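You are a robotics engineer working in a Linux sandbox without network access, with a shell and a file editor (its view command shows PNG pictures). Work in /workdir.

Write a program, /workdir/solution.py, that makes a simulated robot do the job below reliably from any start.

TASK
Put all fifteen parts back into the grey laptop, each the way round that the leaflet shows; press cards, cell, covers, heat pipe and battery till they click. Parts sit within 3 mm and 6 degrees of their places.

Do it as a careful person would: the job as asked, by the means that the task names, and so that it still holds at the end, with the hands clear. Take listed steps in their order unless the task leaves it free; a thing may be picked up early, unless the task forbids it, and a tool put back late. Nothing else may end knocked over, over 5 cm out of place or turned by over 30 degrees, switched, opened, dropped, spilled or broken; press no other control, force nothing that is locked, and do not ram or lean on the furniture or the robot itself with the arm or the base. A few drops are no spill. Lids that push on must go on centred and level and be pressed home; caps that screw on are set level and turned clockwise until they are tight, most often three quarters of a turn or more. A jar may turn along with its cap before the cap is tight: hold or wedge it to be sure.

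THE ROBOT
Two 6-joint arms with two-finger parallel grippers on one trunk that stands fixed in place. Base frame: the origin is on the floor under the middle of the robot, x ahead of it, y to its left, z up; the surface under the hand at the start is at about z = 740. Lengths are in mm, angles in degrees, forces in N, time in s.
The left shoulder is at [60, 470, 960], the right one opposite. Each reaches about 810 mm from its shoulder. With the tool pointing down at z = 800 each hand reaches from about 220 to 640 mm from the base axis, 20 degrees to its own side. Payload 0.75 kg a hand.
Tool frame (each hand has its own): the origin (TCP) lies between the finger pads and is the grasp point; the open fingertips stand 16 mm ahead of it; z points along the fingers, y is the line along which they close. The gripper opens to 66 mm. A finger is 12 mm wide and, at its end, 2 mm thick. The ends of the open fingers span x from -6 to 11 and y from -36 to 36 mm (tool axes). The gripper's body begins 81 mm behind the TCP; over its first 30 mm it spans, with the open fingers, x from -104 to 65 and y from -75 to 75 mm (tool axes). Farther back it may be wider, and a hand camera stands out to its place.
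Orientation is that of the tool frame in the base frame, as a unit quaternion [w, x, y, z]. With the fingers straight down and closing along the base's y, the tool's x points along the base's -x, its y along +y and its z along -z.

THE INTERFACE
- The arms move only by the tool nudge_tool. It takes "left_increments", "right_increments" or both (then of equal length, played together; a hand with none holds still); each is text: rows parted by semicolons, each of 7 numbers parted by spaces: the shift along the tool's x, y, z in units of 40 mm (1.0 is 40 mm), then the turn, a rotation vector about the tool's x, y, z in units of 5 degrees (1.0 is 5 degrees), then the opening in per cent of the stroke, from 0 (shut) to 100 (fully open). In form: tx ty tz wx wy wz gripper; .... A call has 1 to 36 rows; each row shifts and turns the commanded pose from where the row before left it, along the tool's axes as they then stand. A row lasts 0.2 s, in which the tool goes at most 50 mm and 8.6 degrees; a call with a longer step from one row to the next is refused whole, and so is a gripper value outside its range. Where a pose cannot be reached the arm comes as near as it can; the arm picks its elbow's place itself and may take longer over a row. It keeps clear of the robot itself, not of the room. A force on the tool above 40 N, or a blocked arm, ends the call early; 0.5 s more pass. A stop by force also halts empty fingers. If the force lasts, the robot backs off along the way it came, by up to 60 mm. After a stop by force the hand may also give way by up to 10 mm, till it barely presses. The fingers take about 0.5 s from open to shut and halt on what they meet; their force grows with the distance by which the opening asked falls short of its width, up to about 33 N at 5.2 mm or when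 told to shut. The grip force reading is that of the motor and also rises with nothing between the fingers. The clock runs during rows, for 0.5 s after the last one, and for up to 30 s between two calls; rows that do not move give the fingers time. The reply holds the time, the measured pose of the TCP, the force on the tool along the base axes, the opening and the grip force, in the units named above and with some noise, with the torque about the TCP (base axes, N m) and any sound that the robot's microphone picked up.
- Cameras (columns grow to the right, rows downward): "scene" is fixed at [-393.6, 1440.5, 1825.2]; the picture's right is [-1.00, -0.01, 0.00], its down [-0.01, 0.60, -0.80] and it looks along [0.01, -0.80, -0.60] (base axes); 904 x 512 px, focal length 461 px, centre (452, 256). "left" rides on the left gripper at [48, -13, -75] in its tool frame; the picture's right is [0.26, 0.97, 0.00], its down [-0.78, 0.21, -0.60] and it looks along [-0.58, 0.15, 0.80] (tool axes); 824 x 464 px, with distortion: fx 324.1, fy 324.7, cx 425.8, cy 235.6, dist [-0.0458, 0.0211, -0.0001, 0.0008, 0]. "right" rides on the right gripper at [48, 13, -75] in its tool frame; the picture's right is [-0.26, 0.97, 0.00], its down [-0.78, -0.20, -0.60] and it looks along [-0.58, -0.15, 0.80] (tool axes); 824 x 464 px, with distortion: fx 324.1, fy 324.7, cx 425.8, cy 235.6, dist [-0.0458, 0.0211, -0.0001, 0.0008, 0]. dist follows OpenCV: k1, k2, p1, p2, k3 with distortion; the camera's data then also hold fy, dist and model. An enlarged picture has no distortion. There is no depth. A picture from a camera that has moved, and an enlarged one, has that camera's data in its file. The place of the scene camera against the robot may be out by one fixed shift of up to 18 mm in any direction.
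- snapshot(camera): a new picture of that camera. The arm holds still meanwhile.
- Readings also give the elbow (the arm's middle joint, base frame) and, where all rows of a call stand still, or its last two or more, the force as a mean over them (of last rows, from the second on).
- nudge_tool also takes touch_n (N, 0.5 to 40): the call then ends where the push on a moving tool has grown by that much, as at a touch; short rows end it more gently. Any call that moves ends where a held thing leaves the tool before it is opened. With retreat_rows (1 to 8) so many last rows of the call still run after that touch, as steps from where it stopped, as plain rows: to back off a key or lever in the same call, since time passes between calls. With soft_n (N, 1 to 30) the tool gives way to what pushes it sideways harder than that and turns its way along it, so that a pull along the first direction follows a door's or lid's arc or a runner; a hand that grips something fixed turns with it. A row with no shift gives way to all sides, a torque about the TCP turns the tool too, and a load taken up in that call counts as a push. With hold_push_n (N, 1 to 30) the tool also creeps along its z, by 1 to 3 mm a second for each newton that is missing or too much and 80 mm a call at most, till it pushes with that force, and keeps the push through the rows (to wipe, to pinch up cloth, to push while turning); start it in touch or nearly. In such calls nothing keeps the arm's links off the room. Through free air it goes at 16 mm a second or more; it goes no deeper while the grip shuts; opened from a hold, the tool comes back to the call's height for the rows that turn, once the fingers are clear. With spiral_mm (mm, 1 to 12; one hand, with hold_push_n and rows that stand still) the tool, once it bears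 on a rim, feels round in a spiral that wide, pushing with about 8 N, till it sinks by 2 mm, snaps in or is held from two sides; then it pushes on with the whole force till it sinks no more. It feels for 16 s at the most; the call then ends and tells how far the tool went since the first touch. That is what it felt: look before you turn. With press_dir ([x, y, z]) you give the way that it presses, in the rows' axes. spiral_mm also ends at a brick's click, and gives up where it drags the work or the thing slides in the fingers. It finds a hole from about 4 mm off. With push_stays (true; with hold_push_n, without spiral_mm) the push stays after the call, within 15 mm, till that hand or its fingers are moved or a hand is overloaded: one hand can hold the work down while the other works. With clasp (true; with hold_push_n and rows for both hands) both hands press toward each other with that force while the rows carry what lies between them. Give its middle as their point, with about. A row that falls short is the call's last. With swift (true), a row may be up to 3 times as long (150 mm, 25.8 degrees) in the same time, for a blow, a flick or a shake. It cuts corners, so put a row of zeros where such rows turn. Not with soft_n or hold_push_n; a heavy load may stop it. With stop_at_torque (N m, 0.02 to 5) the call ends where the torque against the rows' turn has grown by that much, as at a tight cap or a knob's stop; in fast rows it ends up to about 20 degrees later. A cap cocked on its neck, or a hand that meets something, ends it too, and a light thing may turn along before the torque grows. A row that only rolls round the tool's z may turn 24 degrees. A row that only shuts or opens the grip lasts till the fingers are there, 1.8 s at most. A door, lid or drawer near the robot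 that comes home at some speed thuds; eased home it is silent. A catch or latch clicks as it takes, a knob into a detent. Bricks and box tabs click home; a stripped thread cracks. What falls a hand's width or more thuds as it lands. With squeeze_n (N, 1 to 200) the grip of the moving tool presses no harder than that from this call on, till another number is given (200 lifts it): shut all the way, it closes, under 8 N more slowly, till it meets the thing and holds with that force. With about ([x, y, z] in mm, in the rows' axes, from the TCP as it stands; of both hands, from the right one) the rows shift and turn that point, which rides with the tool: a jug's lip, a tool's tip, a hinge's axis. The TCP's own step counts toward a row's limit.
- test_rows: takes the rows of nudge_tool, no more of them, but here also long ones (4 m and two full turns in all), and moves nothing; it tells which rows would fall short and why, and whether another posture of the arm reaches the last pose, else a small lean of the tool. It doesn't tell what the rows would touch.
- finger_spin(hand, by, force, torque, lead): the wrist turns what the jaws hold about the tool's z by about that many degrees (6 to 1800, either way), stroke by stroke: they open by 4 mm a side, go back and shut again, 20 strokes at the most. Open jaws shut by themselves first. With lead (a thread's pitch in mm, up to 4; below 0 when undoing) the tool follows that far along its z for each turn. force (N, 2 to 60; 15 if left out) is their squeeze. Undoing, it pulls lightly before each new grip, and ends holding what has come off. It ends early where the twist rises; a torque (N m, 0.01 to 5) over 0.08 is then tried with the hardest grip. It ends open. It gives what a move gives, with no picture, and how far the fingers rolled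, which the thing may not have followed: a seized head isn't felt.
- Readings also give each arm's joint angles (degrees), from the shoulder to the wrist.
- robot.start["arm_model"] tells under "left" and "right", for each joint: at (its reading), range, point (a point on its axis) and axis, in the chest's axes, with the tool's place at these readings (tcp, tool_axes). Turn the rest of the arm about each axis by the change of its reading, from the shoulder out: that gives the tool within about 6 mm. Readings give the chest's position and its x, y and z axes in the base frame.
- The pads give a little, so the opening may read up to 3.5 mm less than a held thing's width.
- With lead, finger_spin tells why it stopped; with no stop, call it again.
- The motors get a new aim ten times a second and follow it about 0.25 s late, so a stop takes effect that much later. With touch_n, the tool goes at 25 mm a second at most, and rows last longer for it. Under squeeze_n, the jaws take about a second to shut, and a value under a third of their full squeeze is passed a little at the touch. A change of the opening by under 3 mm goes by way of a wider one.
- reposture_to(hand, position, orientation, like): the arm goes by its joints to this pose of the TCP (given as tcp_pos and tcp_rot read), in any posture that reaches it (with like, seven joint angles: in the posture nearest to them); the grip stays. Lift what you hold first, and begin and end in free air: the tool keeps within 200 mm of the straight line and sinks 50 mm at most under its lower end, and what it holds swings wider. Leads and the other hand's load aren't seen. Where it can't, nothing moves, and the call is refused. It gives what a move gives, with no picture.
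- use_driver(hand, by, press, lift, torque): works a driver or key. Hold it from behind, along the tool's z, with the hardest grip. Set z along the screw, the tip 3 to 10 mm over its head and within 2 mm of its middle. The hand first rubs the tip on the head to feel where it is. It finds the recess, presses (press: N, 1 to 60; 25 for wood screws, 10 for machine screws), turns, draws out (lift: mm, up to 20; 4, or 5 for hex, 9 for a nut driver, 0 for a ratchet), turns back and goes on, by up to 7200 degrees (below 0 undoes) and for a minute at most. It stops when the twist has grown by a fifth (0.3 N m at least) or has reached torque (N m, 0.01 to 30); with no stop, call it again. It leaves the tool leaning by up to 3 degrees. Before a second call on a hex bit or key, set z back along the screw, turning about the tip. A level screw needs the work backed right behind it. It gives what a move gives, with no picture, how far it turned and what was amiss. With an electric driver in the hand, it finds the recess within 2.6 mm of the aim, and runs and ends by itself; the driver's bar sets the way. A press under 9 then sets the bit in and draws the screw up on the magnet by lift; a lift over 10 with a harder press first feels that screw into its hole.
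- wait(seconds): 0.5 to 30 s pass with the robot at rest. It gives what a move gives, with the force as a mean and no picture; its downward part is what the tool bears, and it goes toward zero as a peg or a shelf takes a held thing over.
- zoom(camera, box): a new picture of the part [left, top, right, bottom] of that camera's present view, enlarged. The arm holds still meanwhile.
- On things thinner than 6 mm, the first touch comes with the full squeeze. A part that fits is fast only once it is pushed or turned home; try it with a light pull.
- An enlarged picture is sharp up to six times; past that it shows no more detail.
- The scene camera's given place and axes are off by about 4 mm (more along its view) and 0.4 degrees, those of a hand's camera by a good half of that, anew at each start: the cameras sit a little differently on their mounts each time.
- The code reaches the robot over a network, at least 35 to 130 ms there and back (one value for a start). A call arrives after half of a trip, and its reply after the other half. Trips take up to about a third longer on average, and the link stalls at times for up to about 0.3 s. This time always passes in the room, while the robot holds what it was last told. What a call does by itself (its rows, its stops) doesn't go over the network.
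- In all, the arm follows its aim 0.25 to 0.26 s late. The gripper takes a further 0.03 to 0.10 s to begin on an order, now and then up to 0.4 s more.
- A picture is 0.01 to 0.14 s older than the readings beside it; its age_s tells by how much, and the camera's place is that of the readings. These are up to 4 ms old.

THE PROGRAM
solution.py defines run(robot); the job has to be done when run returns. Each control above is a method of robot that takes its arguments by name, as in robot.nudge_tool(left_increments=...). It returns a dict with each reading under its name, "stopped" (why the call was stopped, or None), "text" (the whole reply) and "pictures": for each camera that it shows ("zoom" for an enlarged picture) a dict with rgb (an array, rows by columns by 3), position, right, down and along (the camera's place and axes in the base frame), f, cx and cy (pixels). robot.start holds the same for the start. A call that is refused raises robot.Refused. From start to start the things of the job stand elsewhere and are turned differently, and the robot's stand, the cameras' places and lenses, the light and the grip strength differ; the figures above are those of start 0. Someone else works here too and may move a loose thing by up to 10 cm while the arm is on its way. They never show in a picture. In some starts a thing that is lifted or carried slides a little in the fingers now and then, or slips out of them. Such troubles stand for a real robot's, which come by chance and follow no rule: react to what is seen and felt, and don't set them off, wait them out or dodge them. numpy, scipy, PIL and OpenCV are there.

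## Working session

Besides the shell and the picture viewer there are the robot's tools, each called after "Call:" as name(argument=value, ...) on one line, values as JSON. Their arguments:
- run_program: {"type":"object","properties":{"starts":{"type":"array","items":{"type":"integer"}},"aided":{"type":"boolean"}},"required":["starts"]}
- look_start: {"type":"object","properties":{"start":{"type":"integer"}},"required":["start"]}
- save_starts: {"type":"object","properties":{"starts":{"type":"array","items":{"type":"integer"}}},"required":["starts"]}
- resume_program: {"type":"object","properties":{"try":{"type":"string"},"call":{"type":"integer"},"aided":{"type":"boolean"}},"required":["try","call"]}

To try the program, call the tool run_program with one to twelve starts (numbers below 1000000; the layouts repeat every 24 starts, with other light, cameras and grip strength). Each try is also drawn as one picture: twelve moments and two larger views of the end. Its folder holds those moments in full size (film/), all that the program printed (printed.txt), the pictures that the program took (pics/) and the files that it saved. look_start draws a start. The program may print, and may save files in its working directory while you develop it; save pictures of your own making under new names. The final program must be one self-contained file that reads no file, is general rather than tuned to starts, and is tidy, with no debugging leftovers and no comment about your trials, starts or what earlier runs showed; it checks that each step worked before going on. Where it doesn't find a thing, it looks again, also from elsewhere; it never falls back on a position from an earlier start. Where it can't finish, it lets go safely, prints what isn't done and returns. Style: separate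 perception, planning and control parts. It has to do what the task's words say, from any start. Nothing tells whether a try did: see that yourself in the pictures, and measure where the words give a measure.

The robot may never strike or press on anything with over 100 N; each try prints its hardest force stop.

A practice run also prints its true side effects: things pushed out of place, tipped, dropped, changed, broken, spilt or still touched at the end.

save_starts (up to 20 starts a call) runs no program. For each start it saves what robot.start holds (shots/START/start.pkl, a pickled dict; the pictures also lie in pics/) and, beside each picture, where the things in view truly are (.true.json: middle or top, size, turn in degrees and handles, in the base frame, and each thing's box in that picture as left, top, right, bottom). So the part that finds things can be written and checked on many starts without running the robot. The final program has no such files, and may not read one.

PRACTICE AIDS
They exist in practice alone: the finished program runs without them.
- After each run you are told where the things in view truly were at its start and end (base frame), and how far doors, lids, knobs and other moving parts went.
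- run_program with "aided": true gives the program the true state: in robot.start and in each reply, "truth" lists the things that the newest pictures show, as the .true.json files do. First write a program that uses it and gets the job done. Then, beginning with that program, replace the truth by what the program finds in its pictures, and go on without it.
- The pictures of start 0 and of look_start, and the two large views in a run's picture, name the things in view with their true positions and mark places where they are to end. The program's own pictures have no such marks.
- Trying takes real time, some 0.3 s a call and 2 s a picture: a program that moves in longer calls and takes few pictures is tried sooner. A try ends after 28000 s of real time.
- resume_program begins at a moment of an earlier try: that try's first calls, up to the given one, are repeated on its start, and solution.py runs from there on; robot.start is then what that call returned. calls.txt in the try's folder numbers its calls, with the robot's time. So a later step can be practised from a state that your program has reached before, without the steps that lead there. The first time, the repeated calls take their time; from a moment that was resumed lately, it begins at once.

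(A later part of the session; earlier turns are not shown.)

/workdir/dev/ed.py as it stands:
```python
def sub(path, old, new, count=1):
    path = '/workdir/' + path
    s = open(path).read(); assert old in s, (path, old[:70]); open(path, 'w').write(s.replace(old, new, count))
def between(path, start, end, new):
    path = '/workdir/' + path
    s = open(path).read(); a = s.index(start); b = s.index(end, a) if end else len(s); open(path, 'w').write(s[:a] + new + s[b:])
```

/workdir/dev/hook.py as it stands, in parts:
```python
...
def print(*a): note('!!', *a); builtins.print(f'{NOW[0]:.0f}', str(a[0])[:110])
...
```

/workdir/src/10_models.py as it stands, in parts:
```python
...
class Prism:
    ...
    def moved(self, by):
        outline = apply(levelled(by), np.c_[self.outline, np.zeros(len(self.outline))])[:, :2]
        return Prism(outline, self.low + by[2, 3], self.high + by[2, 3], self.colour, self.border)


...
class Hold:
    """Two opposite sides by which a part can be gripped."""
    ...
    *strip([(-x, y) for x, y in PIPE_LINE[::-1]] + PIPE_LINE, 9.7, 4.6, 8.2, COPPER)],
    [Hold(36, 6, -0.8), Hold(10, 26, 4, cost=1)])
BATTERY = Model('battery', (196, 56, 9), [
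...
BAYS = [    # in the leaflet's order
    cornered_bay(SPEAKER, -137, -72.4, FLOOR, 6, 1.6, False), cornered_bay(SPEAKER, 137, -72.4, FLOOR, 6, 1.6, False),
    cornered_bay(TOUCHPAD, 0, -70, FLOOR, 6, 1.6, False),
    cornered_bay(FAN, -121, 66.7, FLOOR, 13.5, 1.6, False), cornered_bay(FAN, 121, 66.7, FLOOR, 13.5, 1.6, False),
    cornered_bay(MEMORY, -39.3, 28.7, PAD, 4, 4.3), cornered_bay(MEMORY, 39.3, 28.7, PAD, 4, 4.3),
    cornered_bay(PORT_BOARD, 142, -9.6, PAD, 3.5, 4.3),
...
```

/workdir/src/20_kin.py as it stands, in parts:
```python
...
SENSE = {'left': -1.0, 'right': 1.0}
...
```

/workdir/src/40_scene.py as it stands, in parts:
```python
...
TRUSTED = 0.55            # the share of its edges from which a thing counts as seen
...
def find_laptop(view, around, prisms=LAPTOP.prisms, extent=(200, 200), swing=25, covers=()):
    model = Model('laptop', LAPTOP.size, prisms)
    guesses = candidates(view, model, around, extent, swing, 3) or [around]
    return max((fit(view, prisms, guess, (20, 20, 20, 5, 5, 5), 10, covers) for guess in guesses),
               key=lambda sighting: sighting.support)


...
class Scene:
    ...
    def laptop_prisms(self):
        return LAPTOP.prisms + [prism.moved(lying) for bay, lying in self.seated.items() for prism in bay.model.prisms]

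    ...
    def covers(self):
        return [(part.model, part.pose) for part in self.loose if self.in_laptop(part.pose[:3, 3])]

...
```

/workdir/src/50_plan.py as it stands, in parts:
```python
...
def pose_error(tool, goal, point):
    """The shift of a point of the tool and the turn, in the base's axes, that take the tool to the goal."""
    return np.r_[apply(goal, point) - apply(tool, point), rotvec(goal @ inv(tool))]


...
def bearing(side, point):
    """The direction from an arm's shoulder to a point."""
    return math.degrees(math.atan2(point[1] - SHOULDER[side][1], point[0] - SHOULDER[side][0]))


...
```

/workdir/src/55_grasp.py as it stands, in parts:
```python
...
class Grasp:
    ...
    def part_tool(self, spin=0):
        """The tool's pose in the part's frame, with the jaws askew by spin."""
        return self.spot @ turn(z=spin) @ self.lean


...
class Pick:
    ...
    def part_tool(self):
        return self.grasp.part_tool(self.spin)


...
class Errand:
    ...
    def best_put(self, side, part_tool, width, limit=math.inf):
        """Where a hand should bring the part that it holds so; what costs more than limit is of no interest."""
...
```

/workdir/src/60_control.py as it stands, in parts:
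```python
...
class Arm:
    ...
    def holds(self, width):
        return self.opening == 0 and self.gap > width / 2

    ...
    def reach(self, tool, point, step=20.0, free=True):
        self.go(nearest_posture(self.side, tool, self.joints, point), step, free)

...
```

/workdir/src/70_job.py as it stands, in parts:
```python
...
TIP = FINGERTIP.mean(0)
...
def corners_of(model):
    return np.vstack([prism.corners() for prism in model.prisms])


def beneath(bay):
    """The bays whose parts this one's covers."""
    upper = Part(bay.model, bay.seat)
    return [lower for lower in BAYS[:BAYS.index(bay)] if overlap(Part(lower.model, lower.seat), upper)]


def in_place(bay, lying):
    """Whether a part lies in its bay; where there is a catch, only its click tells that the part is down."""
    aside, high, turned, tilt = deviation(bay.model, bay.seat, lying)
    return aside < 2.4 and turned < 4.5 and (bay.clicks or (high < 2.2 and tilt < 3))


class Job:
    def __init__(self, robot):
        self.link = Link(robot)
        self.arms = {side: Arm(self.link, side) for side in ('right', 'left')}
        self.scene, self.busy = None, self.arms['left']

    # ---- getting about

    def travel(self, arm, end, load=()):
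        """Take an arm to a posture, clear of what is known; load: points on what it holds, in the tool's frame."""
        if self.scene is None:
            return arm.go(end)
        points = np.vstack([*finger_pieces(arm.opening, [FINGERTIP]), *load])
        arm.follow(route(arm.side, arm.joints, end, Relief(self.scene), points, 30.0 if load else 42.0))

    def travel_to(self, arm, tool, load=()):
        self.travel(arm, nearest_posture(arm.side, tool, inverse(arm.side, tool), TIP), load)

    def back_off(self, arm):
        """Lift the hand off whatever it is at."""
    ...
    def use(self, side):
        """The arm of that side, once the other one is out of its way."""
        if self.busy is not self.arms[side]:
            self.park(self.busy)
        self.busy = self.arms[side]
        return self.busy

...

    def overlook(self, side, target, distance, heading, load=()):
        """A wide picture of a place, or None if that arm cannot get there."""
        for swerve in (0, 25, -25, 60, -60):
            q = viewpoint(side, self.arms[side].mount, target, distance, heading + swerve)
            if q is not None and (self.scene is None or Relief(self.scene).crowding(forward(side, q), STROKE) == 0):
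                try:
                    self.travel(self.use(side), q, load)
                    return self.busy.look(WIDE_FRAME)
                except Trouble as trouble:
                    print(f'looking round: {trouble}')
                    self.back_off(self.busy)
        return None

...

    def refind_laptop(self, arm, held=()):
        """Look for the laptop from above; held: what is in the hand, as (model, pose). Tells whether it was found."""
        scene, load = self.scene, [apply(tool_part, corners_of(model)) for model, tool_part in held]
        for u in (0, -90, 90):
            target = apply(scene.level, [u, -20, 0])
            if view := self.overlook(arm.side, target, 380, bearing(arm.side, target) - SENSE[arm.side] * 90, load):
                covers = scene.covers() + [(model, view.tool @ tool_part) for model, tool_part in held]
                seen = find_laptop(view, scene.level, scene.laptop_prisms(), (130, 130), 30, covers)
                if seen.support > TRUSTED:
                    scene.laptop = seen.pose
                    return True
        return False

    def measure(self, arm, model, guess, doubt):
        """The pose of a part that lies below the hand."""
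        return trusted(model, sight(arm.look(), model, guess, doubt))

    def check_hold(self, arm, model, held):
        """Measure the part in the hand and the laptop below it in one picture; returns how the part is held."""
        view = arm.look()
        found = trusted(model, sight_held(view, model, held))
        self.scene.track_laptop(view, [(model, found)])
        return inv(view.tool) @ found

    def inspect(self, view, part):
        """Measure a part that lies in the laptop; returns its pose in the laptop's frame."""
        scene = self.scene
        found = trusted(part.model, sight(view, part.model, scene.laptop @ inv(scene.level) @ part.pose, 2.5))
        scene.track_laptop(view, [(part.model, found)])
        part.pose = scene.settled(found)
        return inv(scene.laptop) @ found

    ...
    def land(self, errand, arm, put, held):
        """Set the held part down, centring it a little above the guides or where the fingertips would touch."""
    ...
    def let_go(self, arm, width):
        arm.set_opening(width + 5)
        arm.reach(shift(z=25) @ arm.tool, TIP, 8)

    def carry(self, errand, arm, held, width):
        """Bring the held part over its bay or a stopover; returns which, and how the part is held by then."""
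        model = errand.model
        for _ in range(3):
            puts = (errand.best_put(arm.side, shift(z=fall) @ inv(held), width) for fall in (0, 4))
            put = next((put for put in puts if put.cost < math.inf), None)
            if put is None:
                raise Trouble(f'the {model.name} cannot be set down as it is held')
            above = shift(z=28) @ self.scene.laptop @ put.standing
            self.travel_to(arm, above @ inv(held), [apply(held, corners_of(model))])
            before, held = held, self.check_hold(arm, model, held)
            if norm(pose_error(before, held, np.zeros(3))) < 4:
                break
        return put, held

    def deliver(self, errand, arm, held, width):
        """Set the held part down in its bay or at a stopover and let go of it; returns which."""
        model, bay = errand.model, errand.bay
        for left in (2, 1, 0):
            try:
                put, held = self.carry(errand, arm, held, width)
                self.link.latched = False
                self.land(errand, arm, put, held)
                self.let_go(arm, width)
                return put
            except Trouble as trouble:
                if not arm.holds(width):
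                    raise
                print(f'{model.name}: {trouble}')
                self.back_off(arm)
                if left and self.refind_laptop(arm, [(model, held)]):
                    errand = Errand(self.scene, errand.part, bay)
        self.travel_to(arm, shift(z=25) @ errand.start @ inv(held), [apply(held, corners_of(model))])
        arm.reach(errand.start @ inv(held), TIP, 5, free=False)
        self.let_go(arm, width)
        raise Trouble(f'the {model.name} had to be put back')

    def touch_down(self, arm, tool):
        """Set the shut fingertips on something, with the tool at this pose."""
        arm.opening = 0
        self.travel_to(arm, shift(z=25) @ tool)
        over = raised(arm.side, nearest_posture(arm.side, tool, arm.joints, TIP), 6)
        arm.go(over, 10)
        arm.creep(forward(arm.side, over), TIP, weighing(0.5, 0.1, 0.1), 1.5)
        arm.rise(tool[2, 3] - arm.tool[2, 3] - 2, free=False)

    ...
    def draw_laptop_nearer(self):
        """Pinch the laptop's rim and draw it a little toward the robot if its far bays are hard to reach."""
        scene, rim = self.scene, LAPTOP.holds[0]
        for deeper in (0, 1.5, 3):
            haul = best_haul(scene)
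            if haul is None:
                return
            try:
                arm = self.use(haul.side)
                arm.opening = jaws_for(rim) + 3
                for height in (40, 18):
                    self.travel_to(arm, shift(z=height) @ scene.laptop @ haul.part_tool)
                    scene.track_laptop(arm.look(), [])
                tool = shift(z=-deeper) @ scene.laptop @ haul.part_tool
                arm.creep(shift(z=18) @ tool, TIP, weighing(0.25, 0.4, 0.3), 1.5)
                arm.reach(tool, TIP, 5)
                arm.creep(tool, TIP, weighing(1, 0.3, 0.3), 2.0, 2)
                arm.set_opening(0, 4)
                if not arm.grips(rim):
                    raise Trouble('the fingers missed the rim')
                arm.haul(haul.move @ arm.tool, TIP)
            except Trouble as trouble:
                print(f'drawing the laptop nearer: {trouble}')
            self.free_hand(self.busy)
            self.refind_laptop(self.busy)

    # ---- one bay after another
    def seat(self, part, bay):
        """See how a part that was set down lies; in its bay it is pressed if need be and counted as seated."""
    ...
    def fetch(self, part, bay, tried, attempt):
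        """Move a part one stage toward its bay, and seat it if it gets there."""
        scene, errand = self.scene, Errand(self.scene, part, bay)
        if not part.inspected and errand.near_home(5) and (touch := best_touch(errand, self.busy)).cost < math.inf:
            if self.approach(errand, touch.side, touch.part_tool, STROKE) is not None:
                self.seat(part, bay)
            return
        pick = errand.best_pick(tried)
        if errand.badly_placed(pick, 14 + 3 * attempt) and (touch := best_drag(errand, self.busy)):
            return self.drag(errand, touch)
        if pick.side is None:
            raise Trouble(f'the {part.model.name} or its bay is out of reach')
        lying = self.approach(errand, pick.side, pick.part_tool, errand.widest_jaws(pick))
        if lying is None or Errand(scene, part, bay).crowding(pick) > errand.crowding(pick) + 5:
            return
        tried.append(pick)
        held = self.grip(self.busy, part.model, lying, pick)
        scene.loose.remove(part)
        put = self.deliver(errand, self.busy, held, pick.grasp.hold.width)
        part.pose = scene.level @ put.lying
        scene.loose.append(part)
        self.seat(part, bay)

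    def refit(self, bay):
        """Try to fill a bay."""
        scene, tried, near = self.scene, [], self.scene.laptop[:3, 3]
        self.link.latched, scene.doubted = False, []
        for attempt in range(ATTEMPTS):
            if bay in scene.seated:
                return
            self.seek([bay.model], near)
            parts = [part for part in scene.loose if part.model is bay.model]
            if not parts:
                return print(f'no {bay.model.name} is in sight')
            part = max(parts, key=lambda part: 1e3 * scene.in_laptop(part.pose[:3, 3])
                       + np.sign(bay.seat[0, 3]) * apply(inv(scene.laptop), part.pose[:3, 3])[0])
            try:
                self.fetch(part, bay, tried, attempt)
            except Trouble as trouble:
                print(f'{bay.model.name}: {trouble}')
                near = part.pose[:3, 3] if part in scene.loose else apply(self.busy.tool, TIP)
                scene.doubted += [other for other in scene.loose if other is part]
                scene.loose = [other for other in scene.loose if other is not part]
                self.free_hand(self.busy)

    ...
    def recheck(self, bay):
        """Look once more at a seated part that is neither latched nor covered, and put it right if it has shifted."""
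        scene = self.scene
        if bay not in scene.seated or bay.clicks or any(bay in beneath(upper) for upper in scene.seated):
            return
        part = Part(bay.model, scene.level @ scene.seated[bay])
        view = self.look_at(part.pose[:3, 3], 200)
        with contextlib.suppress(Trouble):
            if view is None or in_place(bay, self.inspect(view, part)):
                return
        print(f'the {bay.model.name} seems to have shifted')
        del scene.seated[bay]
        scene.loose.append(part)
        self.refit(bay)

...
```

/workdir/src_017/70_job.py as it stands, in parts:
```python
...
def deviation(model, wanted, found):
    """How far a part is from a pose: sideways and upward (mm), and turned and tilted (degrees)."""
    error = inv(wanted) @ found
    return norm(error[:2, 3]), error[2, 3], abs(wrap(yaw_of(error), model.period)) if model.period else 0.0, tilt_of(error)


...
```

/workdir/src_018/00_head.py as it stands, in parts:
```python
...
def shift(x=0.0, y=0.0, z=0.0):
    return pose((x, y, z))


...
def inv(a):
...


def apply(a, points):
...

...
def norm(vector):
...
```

```bash
cd /workdir && cat src/60_control.py; cat dev/hook.py; cat dev/pl.py
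```

```text
# ---------------------------------------------------------------- control

PLAY = np.array([0.3, 2.7, 0.55, 0.42, 0.5, 0.6])          # how far a joint's aim must swing back before it reverses
SCATTER = np.array([0.08, 0.1, 0.08, 0.15, 0.12, 0.2])     # by how much a joint misses a small step
STIFFNESS = np.array([43, 265, 227, 10.4, 37, 10.4])       # N m per radian
ALL_JOINTS, SHOULDER_ONLY = np.ones(6, bool), np.arange(6) == 1
WIDE_FRAME, FULL_FRAME = [190, 0, 660, 264], [0, 0, 824, 464]


class Link:
    """The way to the robot's controls. It listens for the catches: latched tells that one took and has not let go."""

    def __init__(self, robot):
        self.robot, self.latched = robot, False

    def call(self, control, **arguments):
        try:
            reply = getattr(self.robot, control)(**arguments)
        except self.robot.Refused as refusal:
            raise Trouble(f'refused: {refusal}') from refusal
        heard = str(reply.get('heard'))
        self.latched = (self.latched or 'snap' in heard) and 'pop' not in heard
        return reply


class Arm:
    """One arm with its gripper and camera. Poses and joint angles are true ones: readings plus offsets."""

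    def __init__(self, link, side):
        self.link, self.side = link, side
        self.offsets = np.zeros(6)
        self.take_readings(link.robot.start)
        self.aim, self.opening = self.read.copy(), STROKE
        self.sag = np.array([0.05, -0.9, 0.5, 0.0, 0.0, 0.0])    # aim less reading in the middle of the play
        self.way = np.zeros(6)                                   # the way each joint last moved
        self.halted = False
        self.mount = inv(forward(side, self.read)) @ camera_pose(link.robot.start['pictures'][side])

    def take_readings(self, reply):
        rotation = Rotation.from_quat(reply[self.side + '_tcp_rot'], scalar_first=True).as_matrix()
        self.read = inverse(self.side, pose(reply[self.side + '_tcp_pos'], rotation))
        self.gap = reply[self.side + '_finger_gap']

    def holds(self, width):
        return self.opening == 0 and self.gap > width / 2

    def grips(self, hold):
        """Whether the fingers have shut squarely on a hold; the pads give a little."""
        return hold.width - 3.3 < self.gap < hold.width + 1.5

    @property
    def joints(self):
        return self.read + self.offsets

    @property
    def tool(self):
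        return forward(self.side, self.joints)

    def look(self, frame=FULL_FRAME):
        picture = self.link.call('zoom', camera=self.side, box=frame)['pictures']['zoom']
        return View(picture, self, self.read, self.gap)

    def send(self, aims, rest=0):
        """Play aims for the joints as rows, and then some rows of rest."""
        steps = []
        for aim in aims:
            for q in spaced(self.side, self.aim, aim, 47.0):
                steps.append(inv(forward(self.side, self.aim)) @ forward(self.side, q))
                self.aim = q
        percent = self.opening / STROKE * 100
        rows = [' '.join(f'{value:.5f}' for value in (*step[:3, 3] / 40, *rotvec(step) / 5, percent))
                for step in steps + [np.eye(4)] * rest]
        for first in range(0, len(rows), 36):
            reply = self.link.call('nudge_tool', **{self.side + '_increments': ';'.join(rows[first:first + 36])})
            self.take_readings(reply)
            hitches = [reply['stopped']] + [text for name, text in reply.items() if 'out of reach' in name]
            if any(hitches):
                self.aim, self.halted = self.read + self.sag, True
                raise Trouble('; '.join(filter(None, hitches)))

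    def regain(self):
        """After a stop the robot's aim is not known: give it a new one outright. The hand must be in free air."""
        if self.halted:
            self.aim = np.clip(self.read + self.sag, LOWEST_JOINTS, HIGHEST_JOINTS)
            tool = forward(self.side, self.aim)
            self.take_readings(self.link.call(
                'reposture_to', hand=self.side, position=tool[:3, 3].tolist(), like=np.insert(self.aim, 2, 0).tolist(),
                orientation=Rotation.from_matrix(tool[:3, :3]).as_quat(scalar_first=True).tolist()))
            self.halted = False

    def follow(self, path, rest=1, moving=ALL_JOINTS, free=True):
        """Go through joint angles, leading the moving joints by their friction; free: the hand touches nothing."""
        aims, last, way = [], self.joints, np.zeros(6)
        for q in path:
            way = np.where(moving & (np.abs(q - last) > 0.02), np.sign(q - last), way)
            aims.append(np.where(moving, q - self.offsets, self.read) + self.sag + way * PLAY / 2)
            last = q
        self.send(aims, rest)
        self.way = np.where(way != 0, way, self.way)
        if free:
            lag = self.aim - self.read
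            self.sag = np.where(way != 0, lag - way * PLAY / 2, np.clip(self.sag, lag - PLAY / 2, lag + PLAY / 2))

    def go(self, q, step=45.0, free=True):
        self.follow(spaced(self.side, self.joints, q, step), free=free)

    def reach(self, tool, point, step=20.0, free=True):
        self.go(nearest_posture(self.side, tool, self.joints, point), step, free)

    def creep(self, goal, point, weights, tolerance, tries=4):
        """Bring the tool to a near pose, each time by the joints that promise the least miss.

        weights turns a pose_error into the misses that count, in mm. Returns the miss that is left.
        """
        for left in range(tries, -1, -1):
            miss = weights @ pose_error(self.tool, goal, point)
            if norm(miss) < tolerance or not left:
                break
            effects, options = weights @ jacobian(self.side, self.joints, point), []
            for choice in itertools.product((False, True), repeat=6):
                used = effects * choice
                step = np.linalg.solve(used.T @ used + 0.02 * np.eye(6), used.T @ miss)
                scatter = (SCATTER + 0.1 * PLAY * (step * self.way < 0)) * np.linalg.norm(used, axis=0)
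                if ((self.joints + step > LOWEST_JOINTS - 3) & (self.joints + step < HIGHEST_JOINTS + 2)).all():
                    options.append((math.hypot(norm(miss - used @ step), norm(scatter)), np.array(choice), step))
            _, choice, step = min(options, key=lambda option: option[0])
            if not choice.any():
                break
            self.follow([self.joints + step], moving=choice)
        return norm(miss)

    def rise(self, height, free=True):
        """Go up, or down, by the shoulder alone."""
        self.follow(spaced(self.side, self.joints, raised(self.side, self.joints, height), 6.0), 1, SHOULDER_ONLY, free)

    def haul(self, goal, point):
        """Drag something heavy to a pose, adding to the aim whatever the load holds the hand back by."""
        unloaded = self.sag
        try:
            for _ in range(5):
                if norm(pose_error(self.tool, goal, point)[:2]) > 4:
                    self.reach(goal, point, 6)
        finally:
            self.sag = unloaded
        self.follow([self.joints], free=False)

    def give(self, q, force, point):
        """How far the joints must aim beyond a posture for a point of the tool to push straight down."""
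        return np.degrees(-np.degrees(jacobian(self.side, q, point)[2]) * force / 1000 / STIFFNESS)

    def lean(self, force, point, rest=1):
        """Push straight down with a point of the tool that already touches something."""
        aim = self.read + self.sag + SHOULDER_ONLY * PLAY / 2 + self.give(self.joints, force, point)
        self.send(np.linspace(self.aim, aim, 3)[1:], rest)

    def stroke(self, move, force, point):
        """Draw a point of the tool that already touches something sideways, pushing down all the while."""
        start, lead = self.tool, np.zeros(3)
        for _ in range(4):
            left = (move - pose_error(start, self.tool, point)[:3]) * [1, 1, 0]
            if norm(left) < 0.7 + norm(move) / 8:
                return
            path = [nearest_posture(self.side, shift(*lead + share * left) @ start, self.joints, point)
                    for share in np.linspace(0, 1, 2 + int(norm(left) / 5))]
            self.follow([q + self.give(q, force, point) for q in path], free=False)
            lead += left

    def set_opening(self, opening, rest=3):
        self.opening = float(np.clip(opening, 0, STROKE))
        self.send([], rest)

# ---- development only
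import pickle, time, traceback, base64, zlib, sys, builtins
np.set_printoptions(suppress=True, precision=2, linewidth=200)
LOG, SEEN, MOVES, NOW, CALLS, STATES, TAG, JOB = [], [], [], [0.0], [0], [], [''], []
NOTES, REPLY = open('notes.txt', 'w'), [None]
def note(*a): builtins.print(f'{NOW[0]:6.1f} #{CALLS[0]}', *a, flush=True, file=NOTES)
def print(*a): note('!!', *a); builtins.print(f'{NOW[0]:.0f}', str(a[0])[:110])
def wrapped(owner, name):
    def deco(f):
        old = owner[name] if isinstance(owner, dict) else getattr(owner, name)
        new = lambda *a, **k: f(old, *a, **k)
        owner.__setitem__(name, new) if isinstance(owner, dict) else setattr(owner, name, new)
    return deco
G = globals()
@wrapped(Arm, 'look')
def _(old, self, *a):
    v = old(self, *a); v.number = len(LOG); s = JOB[0].scene
    LOG.append(dict(side=self.side, jpg=cv2.imencode('.jpg', v.image.astype('u1'), [1, 96])[1], lens=v.lens, joints=v.joints, gap=v.gap, offsets=self.offsets.copy(), mount=self.mount.copy(), given=None, t=NOW[0], tag=TAG[0], by=sys._getframe(2).f_code.co_name + '/' + sys._getframe(3).f_code.co_name, call=CALLS[0],
                    seated=s and {BAYS.index(b): T for b, T in s.seated.items()}, loose=s and [(p.model.name, p.pose) for p in s.loose], laptop=s and s.laptop))
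    return v
@wrapped(Arm, 'send')
def _(old, self, aims, rest=0):
    before = self.aim.copy(), self.read.copy()
    try: old(self, aims, rest)
    finally:
        r = REPLY[0] or self.link.robot.start
        MOVES.append(dict(side=self.side, before=before, aim=self.aim.copy(), read=self.read.copy(), n=len(aims), t=r['time_s'], sag=self.sag.copy(), force=r[self.side + '_ft_force'], torque=r[self.side + '_ft_torque'], gap=self.gap, opening=self.opening, call=CALLS[0], by=sys._getframe(2).f_code.co_name))
@wrapped(Link, 'call')
def _(old, self, control, **k):
    CALLS[0] += 1; r = old(self, control, **k); NOW[0] = r.get('time_s', NOW[0])
    if control != 'zoom': REPLY[0] = r
    if r.get('heard') or r.get('stopped'): note('    heard', r.get('heard'), 'stopped', r.get('stopped'), control)
    return r
def seen(kind, view, model, guess, s):
    SEEN.append((view.number, model.name, s.pose, guess, s.support))
    note('    ' + kind, view.number, f'{s.support:.2f} {s.length:.0f}', s.pose[:3, 3] - guess[:3, 3], rotvec(inv(guess) @ s.pose), 'at', s.pose[:3, 3].round(1), f'tilt {tilt_of(s.pose):.1f}'); return s
@wrapped(G, 'sight')
def _(old, view, model, guess, doubt): return seen('sight', view, model, guess, old(view, model, guess, doubt))
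@wrapped(G, 'sight_held')
def _(old, view, model, held): return seen('inhand', view, model, view.tool @ held, old(view, model, held))
LAST = [None]
@wrapped(G, 'fit')
def _(old, *a): LAST[0] = old(*a); return LAST[0]
@wrapped(Scene, 'track_laptop')
def _(old, self, view, *a):
    b = self.laptop
    try: old(self, view, *a)
    finally:
        s = LAST[0]; SEEN.append((view.number, 'laptop', s.pose, b, s.support))
        note('    laptop', view.number, f'{s.support:.2f} {s.length:.0f}', s.pose[:3, 3] - b[:3, 3], rotvec(inv(self.level) @ s.pose), f'z {s.pose[2, 3]:.1f}')
@wrapped(Scene, 'discover')
def _(old, self, views, models):
    before = list(self.loose); r = old(self, views, models)
    note('  discover', [v.number for v in views], len(models), [(p.model.name, *p.pose[:2, 3].round().astype(int).tolist(), round(yaw_of(p.pose))) for p in self.loose if p not in before], 'missing', [m.name for m in self.wanted()]); return r
@wrapped(G, 'calibrate_joints')
def _(old, arms, *a):
    r = old(arms, *a); note('calibrated', r[0][:3, 3], r[1], [arm.offsets for arm in arms]); return r
@wrapped(Arm, 'creep')
def _(old, self, goal, point, *a):
    c, e = CALLS[0], pose_error(self.tool, goal, point); r = old(self, goal, point, *a)
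    note('    creep', CALLS[0] - c, e.round(1), '->', pose_error(self.tool, goal, point).round(1), f'{r:.1f}'); return r
@wrapped(Errand, 'best_pick')
def _(old, self, tried):
    p = old(self, tried)
    if p.side: note('PICK', self.model.name, self.part.pose[:3, 3].round(), p.side, f'cost {p.cost:.1f} pitch {np.degrees(np.arcsin(p.grasp.part_tool()[2, 0])):.0f} spin {p.spin} width {p.grasp.hold.width} at', apply(p.grasp.part_tool(), TIP).round(0))
    return p
@wrapped(Job, 'grip')
def _(old, self, arm, model, lying, pick):
    r = old(self, arm, model, lying, pick); note(f'  held gap {arm.gap}', 'tip in part', apply(inv(r), FINGERTIP).round(1).tolist(), 'turn', rotvec(r @ pick.grasp.part_tool()).round(1)); return r
LAND = [None, None]
@wrapped(Job, 'land')
def _(old, self, errand, arm, put, held):
    standing = put.standing; note('  land at', standing[:3, 3], round(tilt_of(standing)), f'standoff {errand.standoff(standing @ inv(held), arm.gap + 1):.1f}'); LAND[:] = standing, held
    try: old(self, errand, arm, put, held)
    finally: LAND[0] = None
    e = inv(self.scene.laptop @ standing) @ arm.tool @ LAND[1]; note('  landed', e[:3, 3], rotvec(e), 'latched' * self.link.latched)
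@wrapped(Job, 'check_hold')
def _(old, self, arm, model, held):
    r = LAND[1] = old(self, arm, model, held)
    if LAND[0] is not None: e = inv(self.scene.laptop @ LAND[0]) @ arm.tool @ r; note('    off', e[:3, 3], rotvec(e))
    return r
@wrapped(Arm, 'lean')
def _(old, self, force, point, *a):
    old(self, force, point, *a); note('    lean', force, apply(inv(JOB[0].scene.laptop) @ self.tool, point), REPLY[0][self.side + '_ft_force'])
@wrapped(Job, 'inspect')
def _(old, self, view, part):
    lying = inv(self.scene.level) @ part.pose; r = old(self, view, part); note('  LIES', part.model.name, (inv(lying) @ r)[:3, 3], rotvec(inv(lying) @ r), 'latched' * self.link.latched); return r
@wrapped(G, 'find_leaflet')
def _(old, views, laptop):
    r = old(views, laptop); note('leaflet', (inv(laptop) @ r)[:2, 3]); return r
@wrapped(Arm, 'stroke')
def _(old, self, move, force, point):
    b = self.tool; old(self, move, force, point); note('  STROKE', self.side, move, 'went', pose_error(b, self.tool, point), REPLY[0][self.side + '_ft_force'])
@wrapped(Arm, 'haul')
def _(old, self, goal, point):
    b, c = self.tool, CALLS[0]
    try: old(self, goal, point)
    finally: note('  HAUL', self.side, CALLS[0] - c, pose_error(b, goal, point), 'went', pose_error(b, self.tool, point), 'gap', self.gap)
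@wrapped(Job, 'refind_laptop')
def _(old, self, *a):
    b = self.scene.laptop; r = old(self, *a); note('  refound laptop', r, self.scene.laptop[:3, 3] - b[:3, 3], f'{yaw_of(inv(b) @ self.scene.laptop):.1f}'); return r
@wrapped(Job, 'draw_laptop_nearer')
def _(old, self): STATES.append(state(self)); note('== haul state', len(STATES) - 1); old(self)
@wrapped(Job, 'refit')
def _(old, self, bay):
    if bay in self.scene.seated: return
    STATES.append(state(self)); TAG[0] = BAYS.index(bay); note('== bay', TAG[0], bay.model.name, 'state', len(STATES) - 1); old(self, bay)
    note('== done' if bay in self.scene.seated else '== FAILED', TAG[0])
@wrapped(Job, '__init__')
def _(old, self, robot): JOB[:] = [self]; old(self, robot)
def dump(**extra): pickle.dump(dict(views=LOG, seen=SEEN, moves=MOVES, states=STATES, **extra), open('log.pkl', 'wb'))
def state(job):
    s = job.scene
    return dict(calls=CALLS[0], bay=len(STATES), arms={k: {n: v for n, v in a.__dict__.items() if n != 'link'} for k, a in job.arms.items()},
                busy=job.busy and job.busy.side, laptop=s.laptop, leaflet=s.leaflet, first_place=s.first_place, loose=[(p.model.name, p.pose) for p in s.loose], seated={BAYS.index(b): T for b, T in s.seated.items()})
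def restore(robot, st):
    job = Job.__new__(Job); job.arms = {}; job.link = Link(robot); CALLS[0] = st['calls']; models = {b.model.name: b.model for b in BAYS}; JOB[:] = [job]
    for k, d in st['arms'].items():
        a = job.arms[k] = Arm.__new__(Arm); a.link = job.link; a.__dict__.update(d)
    job.busy = job.arms.get(st['busy']); s = job.scene = Scene(st['laptop']); s.leaflet = st['leaflet'] if 'leaflet' in st else pose(st['surroundings'][2][[4, 5]].mean(0) + [6, 0, 0], s.level[:3, :3]); s.first_place = st.get('first_place', s.level)
    s.loose = [Part(models[n], T) for n, T in st['loose']]; s.seated = {BAYS[k]: T for k, T in st['seated'].items()}
    return job
_run = run
def run(robot):
    t = time.process_time()
    try: _run(robot)
    except Exception: traceback.print_exc(file=sys.stdout)
    note('cpu', round(time.process_time() - t), 'views', len(LOG)); dump()
"pl.py layouts...: the planner alone, from the true places"
exec(open('/workdir/dev/lib.py').read())
from multiprocessing import Pool
cv2.setNumThreads(1)
laps=pickle.load(open('/workdir/dev/laps.pkl','rb'))
LEAF={0:(30,178),16:(81,229),4:(-90,232),18:(-35,185),2:(-85,215),13:(25,220),14:(45,175),22:(-10,220),23:(-25,225),3:(20,230),5:(-15,180),6:(40,205),8:(85,190),1:(65,168),11:(70,230),20:(40,180)}
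def pitch_of(T): return np.degrees(np.arcsin(T[2,0]))
class A: side='left'; tool=shift(400,300,900)@facing(180,0)
def scene_for(s):
    L=shift(round((laps[s][0,3]-497)/50)*50+497,round((laps[s][1,3]-30)/50)*50+30,LAPTOP_LEVEL)@turn(z=-90)
    sc=Scene(L); sc.leaflet=L@shift(*LEAF.get(s,(0,200)),-11); sc.loose=[Part(m,T) for m,T,t in true_parts(s)]; return sc
def plan(sc, p, b):
    L=sc.level; w=(b.model.name.split()[-1][:4] if 'heat' in b.model.name else b.model.name[:4])+' '
    for leg in range(6):
        E=Errand(sc,p,b); k=E.best_pick([])
        t=best_drag(E,A) if E.badly_placed(k,14+3*leg) else None
        if k.side is None or t:
            if t is None: return w.upper()+'XX'+('' if E.finishes else 'bay')+str(p.pose[:2,3].astype(int))
            w+=f'DRAG{t.side[0]}{p.pose[:2,3].astype(int)}'; p.pose=t.move@p.pose; continue
        put=E.best_put(k.side,k.grasp.part_tool(),k.grasp.hold.width)
        w+=f'{k.side[0]}{pitch_of(k.grasp.part_tool()):.0f}'+(f'w{k.grasp.hold.width}' if k.grasp.hold is not p.model.holds[0] else '')+(f's{k.spin}' if k.spin and p.model.period else '')+(f'/T{tilt_of(put.standing):.0f}' if tilt_of(put.standing)>1 else '')+(f'({k.cost:.0f})' if k.cost>8 else '')
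        p.pose=L@put.lying
        if put.final:
            t=best_touch(Errand(sc,p,b),A) if b.clicks else None
            return w+(f' P{t.cost:.0f}' if t and t.cost>10 else '')
        w+='>%.0f,%.0f,%.0f>'%(*put.lying[:2,3],yaw_of(put.lying))
    return w.upper()+'LOOP'
def work(s):
    sc=scene_for(s); line=[]; t0=time.time(); h=best_haul(sc); head=f'{s} {sc.level[:2,3].astype(int)}'
    if h and not os.environ.get('NOHAUL'): head+=f' haul {h.side[0]} {h.move[:2,3]} at {apply(h.part_tool,TIP).round()} pitch {pitch_of(h.part_tool):.0f} cost {h.cost:.1f}'; sc.laptop=h.move@sc.laptop
    for b in BAYS:
        ps=[p for p in sc.loose if p.model is b.model]
        if not ps: line.append(b.model.name[:4]+' ?'); continue
        side=np.sign(-b.seat[0,3]); p=max(ps,key=lambda p:side*p.pose[1,3])
        line.append(plan(sc,p,b)); sc.loose.remove(p); sc.seated[b]=b.seat
    return head+'\n   '+' | '.join(w for w in line if len(w)>8)+' %.0fs'%(time.time()-t0)
if __name__=='__main__':
    with Pool(2) as pool:
        for r in pool.imap(work,map(int,sys.argv[1:])): print(r,flush=True)
```

```bash
cd /workdir && ls runs | tail -30 | tr '\n' ' '; echo; for f in runs/01[5-9]*/notes.txt; do awk -v f=$f '/== bay 13/{on=1} /== bay 14/{on=0} on && /PICK/{p=$0} on && /held gap/{print f, substr(p, index(p,"cost"), 45); print "     ", substr($0, index($0,"held"), 110)}' $f; done | grep -A1 "width 10" | grep -v '^--' | paste - - | cut -c6-220
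```

```text
017_start40 017_start41 017_start42 017_start45 017_start46 017_start47 018_start48 018_start49 018_start50 018_start51 018_start52 018_start53 018_start54 018_start55 018_start56 018_start61 018_start62 018_start71 019_start57 019_start58 019_start59 019_start60 019_start63 019_start64 019_start65 019_start66 019_start67 019_start68 019_start69 019_start70 
016_start23/notes.txt cost 14.0 pitch 35 spin 0 width 10 at [-22.  	      held gap 9.3 tip in part [[-25.9, -0.0, 3.4], [-17.8, 0.1, 9.3]] turn [ 0.4 -1.2  0.4]
017_start26/notes.txt cost 5.9 pitch 32 spin 0 width 10 at [22.  0.	      held gap 9.1 tip in part [[26.3, -0.1, 4.4], [17.8, -0.0, 9.8]] turn [ 0.3 -0.4 -0.3]
017_start29/notes.txt cost 7.8 pitch 32 spin 0 width 10 at [22.  0.	      held gap 9.4 tip in part [[27.0, 0.1, 4.6], [18.6, 0.2, 10.0]] turn [ 0.2 -0.8 -0.6]
017_start38/notes.txt cost 9.9 pitch 35 spin 0 width 10 at [22.  0.	      held gap 9.2 tip in part [[25.8, -0.0, 3.3], [17.5, -0.0, 8.8]] turn [ 0.3  1.3 -0.2]
017_start40/notes.txt cost 3.2 pitch 32 spin 0 width 10 at [22.  0.	      held gap 9.0 tip in part [[26.2, -0.1, 4.2], [17.7, -0.1, 9.4]] turn [-0.1  0.3  0.2]
017_start41/notes.txt cost 2.9 pitch 27 spin 0 width 10 at [23.  0.	      held gap 9.3 tip in part [[28.1, -0.3, 3.9], [19.1, -0.3, 8.4]] turn [0.2 0.5 0.3]
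017_start47/notes.txt cost 7.5 pitch 27 spin 0 width 10 at [-23.   	      held gap 9.6 tip in part [[-28.6, 0.4, 4.8], [-19.7, 0.4, 9.3]] turn [ 0.3  0.3 -0.1]
018_start49/notes.txt cost 6.5 pitch 35 spin 0 width 10 at [22.  0.	      held gap 8.8 tip in part [[24.9, 0.0, 5.3], [16.6, -0.0, 10.9]] turn [0.2 0.8 0.1]
018_start50/notes.txt cost 6.4 pitch 35 spin 0 width 10 at [22.  0.	      held gap 8.8 tip in part [[25.9, -0.0, 4.9], [17.7, 0.0, 10.6]] turn [-0.2  0.2 -0.3]
018_start51/notes.txt cost 7.6 pitch 38 spin 0 width 10 at [22.  0.	      held gap 8.9 tip in part [[25.8, -0.1, 5.1], [17.8, 0.0, 11.1]] turn [-0.3  0.6 -0.6]
018_start52/notes.txt cost 14.9 pitch 21 spin 0 width 10 at [-23.  	      held gap 8.8 tip in part [[-27.2, -0.1, 3.9], [-17.9, -0.1, 7.8]] turn [ 0.5 -1.7  0.4]
018_start53/notes.txt cost 8.1 pitch 32 spin 0 width 10 at [22.  0.	      held gap 9.1 tip in part [[26.5, -0.0, 4.3], [18.1, 0.0, 9.6]] turn [-0.3 -0.4 -0.3]
018_start56/notes.txt cost 5.6 pitch 35 spin 0 width 10 at [22.  0.	      held gap 9.0 tip in part [[25.5, -0.0, 5.2], [17.3, -0.0, 10.8]] turn [-0.4  0.7  0.2]
018_start62/notes.txt cost 10.0 pitch 27 spin 0 width 10 at [23.  0	      held gap 9.4 tip in part [[28.2, -0.1, 3.8], [19.3, -0.1, 8.3]] turn [-0.4  0.3  0. ]
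018_start71/notes.txt cost 7.6 pitch 27 spin 0 width 10 at [-23.   	      held gap 9.3 tip in part [[-27.4, 0.3, 3.9], [-18.5, 0.3, 8.4]] turn [0.1 0.1 0.1]
019_start57/notes.txt cost 5.5 pitch 32 spin 0 width 10 at [22.  0.	      held gap 9.0 tip in part [[25.9, -0.0, 4.3], [17.4, 0.0, 9.4]] turn [-0.5  0.9 -0.3]
019_start58/notes.txt cost 5.9 pitch 32 spin 0 width 10 at [-22.   	      held gap 9.4 tip in part [[-26.7, 0.6, 4.6], [-18.1, 0.6, 9.7]] turn [0.5 1.3 0.3]
019_start59/notes.txt cost 3.1 pitch 32 spin 0 width 10 at [22.  0.	      held gap 9.2 tip in part [[26.0, 0.0, 4.2], [17.5, 0.0, 9.4]] turn [0.3 0.4 0. ]
019_start64/notes.txt cost 3.3 pitch 32 spin 0 width 10 at [22.  0.	      held gap 9.1 tip in part [[24.4, -0.1, 5.6], [17.0, -0.2, 12.3]] turn [  1.4 -10.5   0.5]
019_start67/notes.txt cost 4.1 pitch 38 spin 0 width 10 at [-22.   	      held gap 9.3 tip in part [[-26.1, 0.2, 4.5], [-18.1, 0.1, 10.5]] turn [ 0.3  0.7 -0.5]
```

```bash
cd /workdir && cp -r src src_019 && cat > /tmp/e1.py <<'EOF'
exec(open('/workdir/dev/ed.py').read())
sub('src/10_models.py', "[Hold(36, 6, -0.8), Hold(10, 26, 4, cost=1)])",
    "[Hold(36, 6, -0.8), Hold(10, 13, 4, cost=1.5), *[Hold(10, 0, 2, middle=(x, 0), cost=1.5) for x in (-26, 26)]])")
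J='src/70_job.py'
between(J, "def in_place(bay, lying):", "class Job:", '''def in_place(bay, lying, highest=2.2):
    """Whether a part lies in its bay; where there is a catch, only its click tells that the part is down."""
    aside, high, turned, tilt = deviation(bay.model, bay.seat, lying)
    return aside < 2.4 and turned < 4.5 and (bay.clicks or (high < highest and tilt < 3))


''')
EOF
python /tmp/e1.py; cat dev/ed.py; sed -n 25,40p src/70_job.py
```

```text
def sub(path, old, new, count=1):
    path = '/workdir/' + path
    s = open(path).read(); assert old in s, (path, old[:70]); open(path, 'w').write(s.replace(old, new, count))
def between(path, start, end, new):
    path = '/workdir/' + path
    s = open(path).read(); a = s.index(start); b = s.index(end, a) if end else len(s); open(path, 'w').write(s[:a] + new + s[b:])
    """The bays whose parts this one's covers."""
    upper = Part(bay.model, bay.seat)
    return [lower for lower in BAYS[:BAYS.index(bay)] if overlap(Part(lower.model, lower.seat), upper)]


def in_place(bay, lying, highest=2.2):
    """Whether a part lies in its bay; where there is a catch, only its click tells that the part is down."""
    aside, high, turned, tilt = deviation(bay.model, bay.seat, lying)
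    return aside < 2.4 and turned < 4.5 and (bay.clicks or (high < highest and tilt < 3))


class Job:
    def __init__(self, robot):
        self.link = Link(robot)
        self.arms = {side: Arm(self.link, side) for side in ('right', 'left')}
        self.scene, self.busy = None, self.arms['left']
```

```bash
cd /workdir && cat > /tmp/e2.py <<'EOF'
exec(open('/workdir/dev/ed.py').read())
J='src/70_job.py'
sub(J, "        self.scene, self.busy = None, self.arms['left']\n", "        self.scene, self.busy = None, self.arms['left']\n        self.begun = set()    # the bays that were tried\n")
sub(J, "def overlook(self, side, target, distance, heading, load=()):", "def overlook(self, side, target, distance, heading):")
sub(J, "self.travel(self.use(side), q, load)", "self.travel(self.use(side), q)")
between(J, "    def refind_laptop(self, arm, held=()):", "    def measure(", '''    def refind_laptop(self):
        """Look for the laptop from above, when it may have moved."""
        scene, side = self.scene, self.busy.side
        for u in (0, -90, 90):
            target = apply(scene.level, [u, -20, 0])
            if view := self.overlook(side, target, 380, bearing(side, target) - SENSE[side] * 90):
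                seen = find_laptop(view, scene.level, scene.laptop_prisms(), (130, 130), 30, scene.covers())
                if seen.support > TRUSTED:
                    scene.laptop = seen.pose
                    return

''')
sub(J, "            self.refind_laptop(self.busy)\n", "            self.refind_laptop()\n")
between(J, "    def carry(self, errand, arm, held, width):", "    def touch_down(", '''    def carry(self, errand, arm, held, width):
        """Bring the held part over its bay or a stopover; returns which, if any, and how the part is held by then."""
        model = errand.model
        for _ in range(3):
            puts = (errand.best_put(arm.side, shift(z=fall) @ inv(held), width) for fall in (0, 4))
            put = next((put for put in puts if put.cost < math.inf), None)
            if put is None:
                break
            above = shift(z=28) @ self.scene.laptop @ put.standing
            self.travel_to(arm, above @ inv(held), [apply(held, corners_of(model))])
            before, held = held, self.check_hold(arm, model, held)
            if norm(pose_error(before, held, np.zeros(3))) < 4:
                break
        return put, held

    def deliver(self, errand, arm, held, width, taken):
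        """Set the held part down in its bay or at a stopover and return which; failing that, where it was taken."""
        for _ in range(3):
            try:
                put, held = self.carry(errand, arm, held, width)
                if put is None:
                    break
                self.link.latched = False
                self.land(errand, arm, put, held)
                self.let_go(arm, width)
                return put
            except Trouble as trouble:
                if not arm.holds(width):
                    raise
                print(f'{errand.model.name}: {trouble}')
                self.back_off(arm)
        print(f'putting the {errand.model.name} back')
        self.travel_to(arm, shift(z=25) @ taken, [apply(held, corners_of(errand.model))])
        arm.reach(taken, TIP, 5, free=False)
        self.let_go(arm, width)
        return None

''')
sub(J, '''        put = self.deliver(errand, self.busy, held, pick.grasp.hold.width)
        part.pose = scene.level @ put.lying
        scene.loose.append(part)
        self.seat(part, bay)
''', '''        put = self.deliver(errand, self.busy, held, pick.grasp.hold.width, lying @ pick.part_tool)
        scene.loose.append(part)
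        if put is None:
            part.pose = part.pose @ pick.part_tool @ inv(pick.grasp.part_tool())
            return self.refind_laptop()
        part.pose = scene.level @ put.lying
        self.seat(part, bay)
''')
sub(J, "        self.link.latched, scene.doubted = False, []\n", "        self.link.latched, scene.doubted = False, []\n        self.begun.add(bay)\n")
sub(J, "any(bay in beneath(upper) for upper in scene.seated)", "any(bay in beneath(upper) for upper in self.begun)")
sub(J, "in_place(bay, self.inspect(view, part)):", "in_place(bay, self.inspect(view, part), 3.3):")
sub('dev/hook.py', "job.busy = job.arms.get(st['busy']);", "job.begun = {BAYS[k] for k in st['seated']}; job.busy = job.arms.get(st['busy']);")
EOF
python /tmp/e2.py && dev/mk.sh && python dev/lint.py; export OMP_NUM_THREADS=1; python dev/pl.py $(seq 0 23) > /tmp/pl_new.txt; cut -c1-230 /tmp/pl_new.txt | grep -o '^[0-9]* \[[^]]*\]\|pipe [^|]*' | paste - - 
```

```text
1929 solution.py
unused local low strip
unused local high strip
unused local colour strip
unused local out strip
unused local x corner_guides
unused local y corner_guides
unused local half_x corner_guides
unused local half_y corner_guides
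unused local length corner_guides
unused local top corner_guides
unused local gap finger_pieces
unused local offsets misses
unused local laptop misses
unused local guess identify
unused local self surroundings
unused local self wanted
unused local point jacobian
unused local tool jacobian
unused local points stretch
unused local side spaced
unused local without __init__
unused local seats __init__
unused local spins stopovers
unused local half_turn stopovers
unused local lyings stopovers
unused local others best_haul
unused local clear best_haul
unused local back best_haul
unused local percent send
unused local force stroke
unused local lead stroke
unused local upper beneath
unused local self back_off
unused local self measure
unused local self let_go
unused {'run', 'BLUE'}
unknown attrs set()
long lines []
0 [447  30]	1 [497 -20]
pipe r35w10/T5 10s	2 [547 -70]
pipe r35w10/T5 11s	3 [497 -20]
pipe r38w10/T5(8) 8s	4 [597  30]
pipe l27w10/T25(15) 11s	5 [547 -20]
pipe r32w10/T10 10s	6 [447  80]
7 [447 130]	8 [497 -20]
pipe r35w10/T5 8s	9 [497 -20]
pipe r35w10/T5 10s	10 [497  30]
pipe l32w10/T5 9s	11 [447  30]
pipe r38w10 8s	12 [497  80]
13 [547 130]	14 [547 -20]
pipe r32w10/T10(8) 9s	15 [497  80]
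16 [447  30]	pipe r38w10 8s
17 [497 -70]	pipe r27w10 11s
18 [447  80]	19 [497  30]
pipe l32w10/T5 10s	20 [447  30]
21 [497  80]	22 [447 -20]
23 [547  30]	pipe l27w10/T10 10s
```

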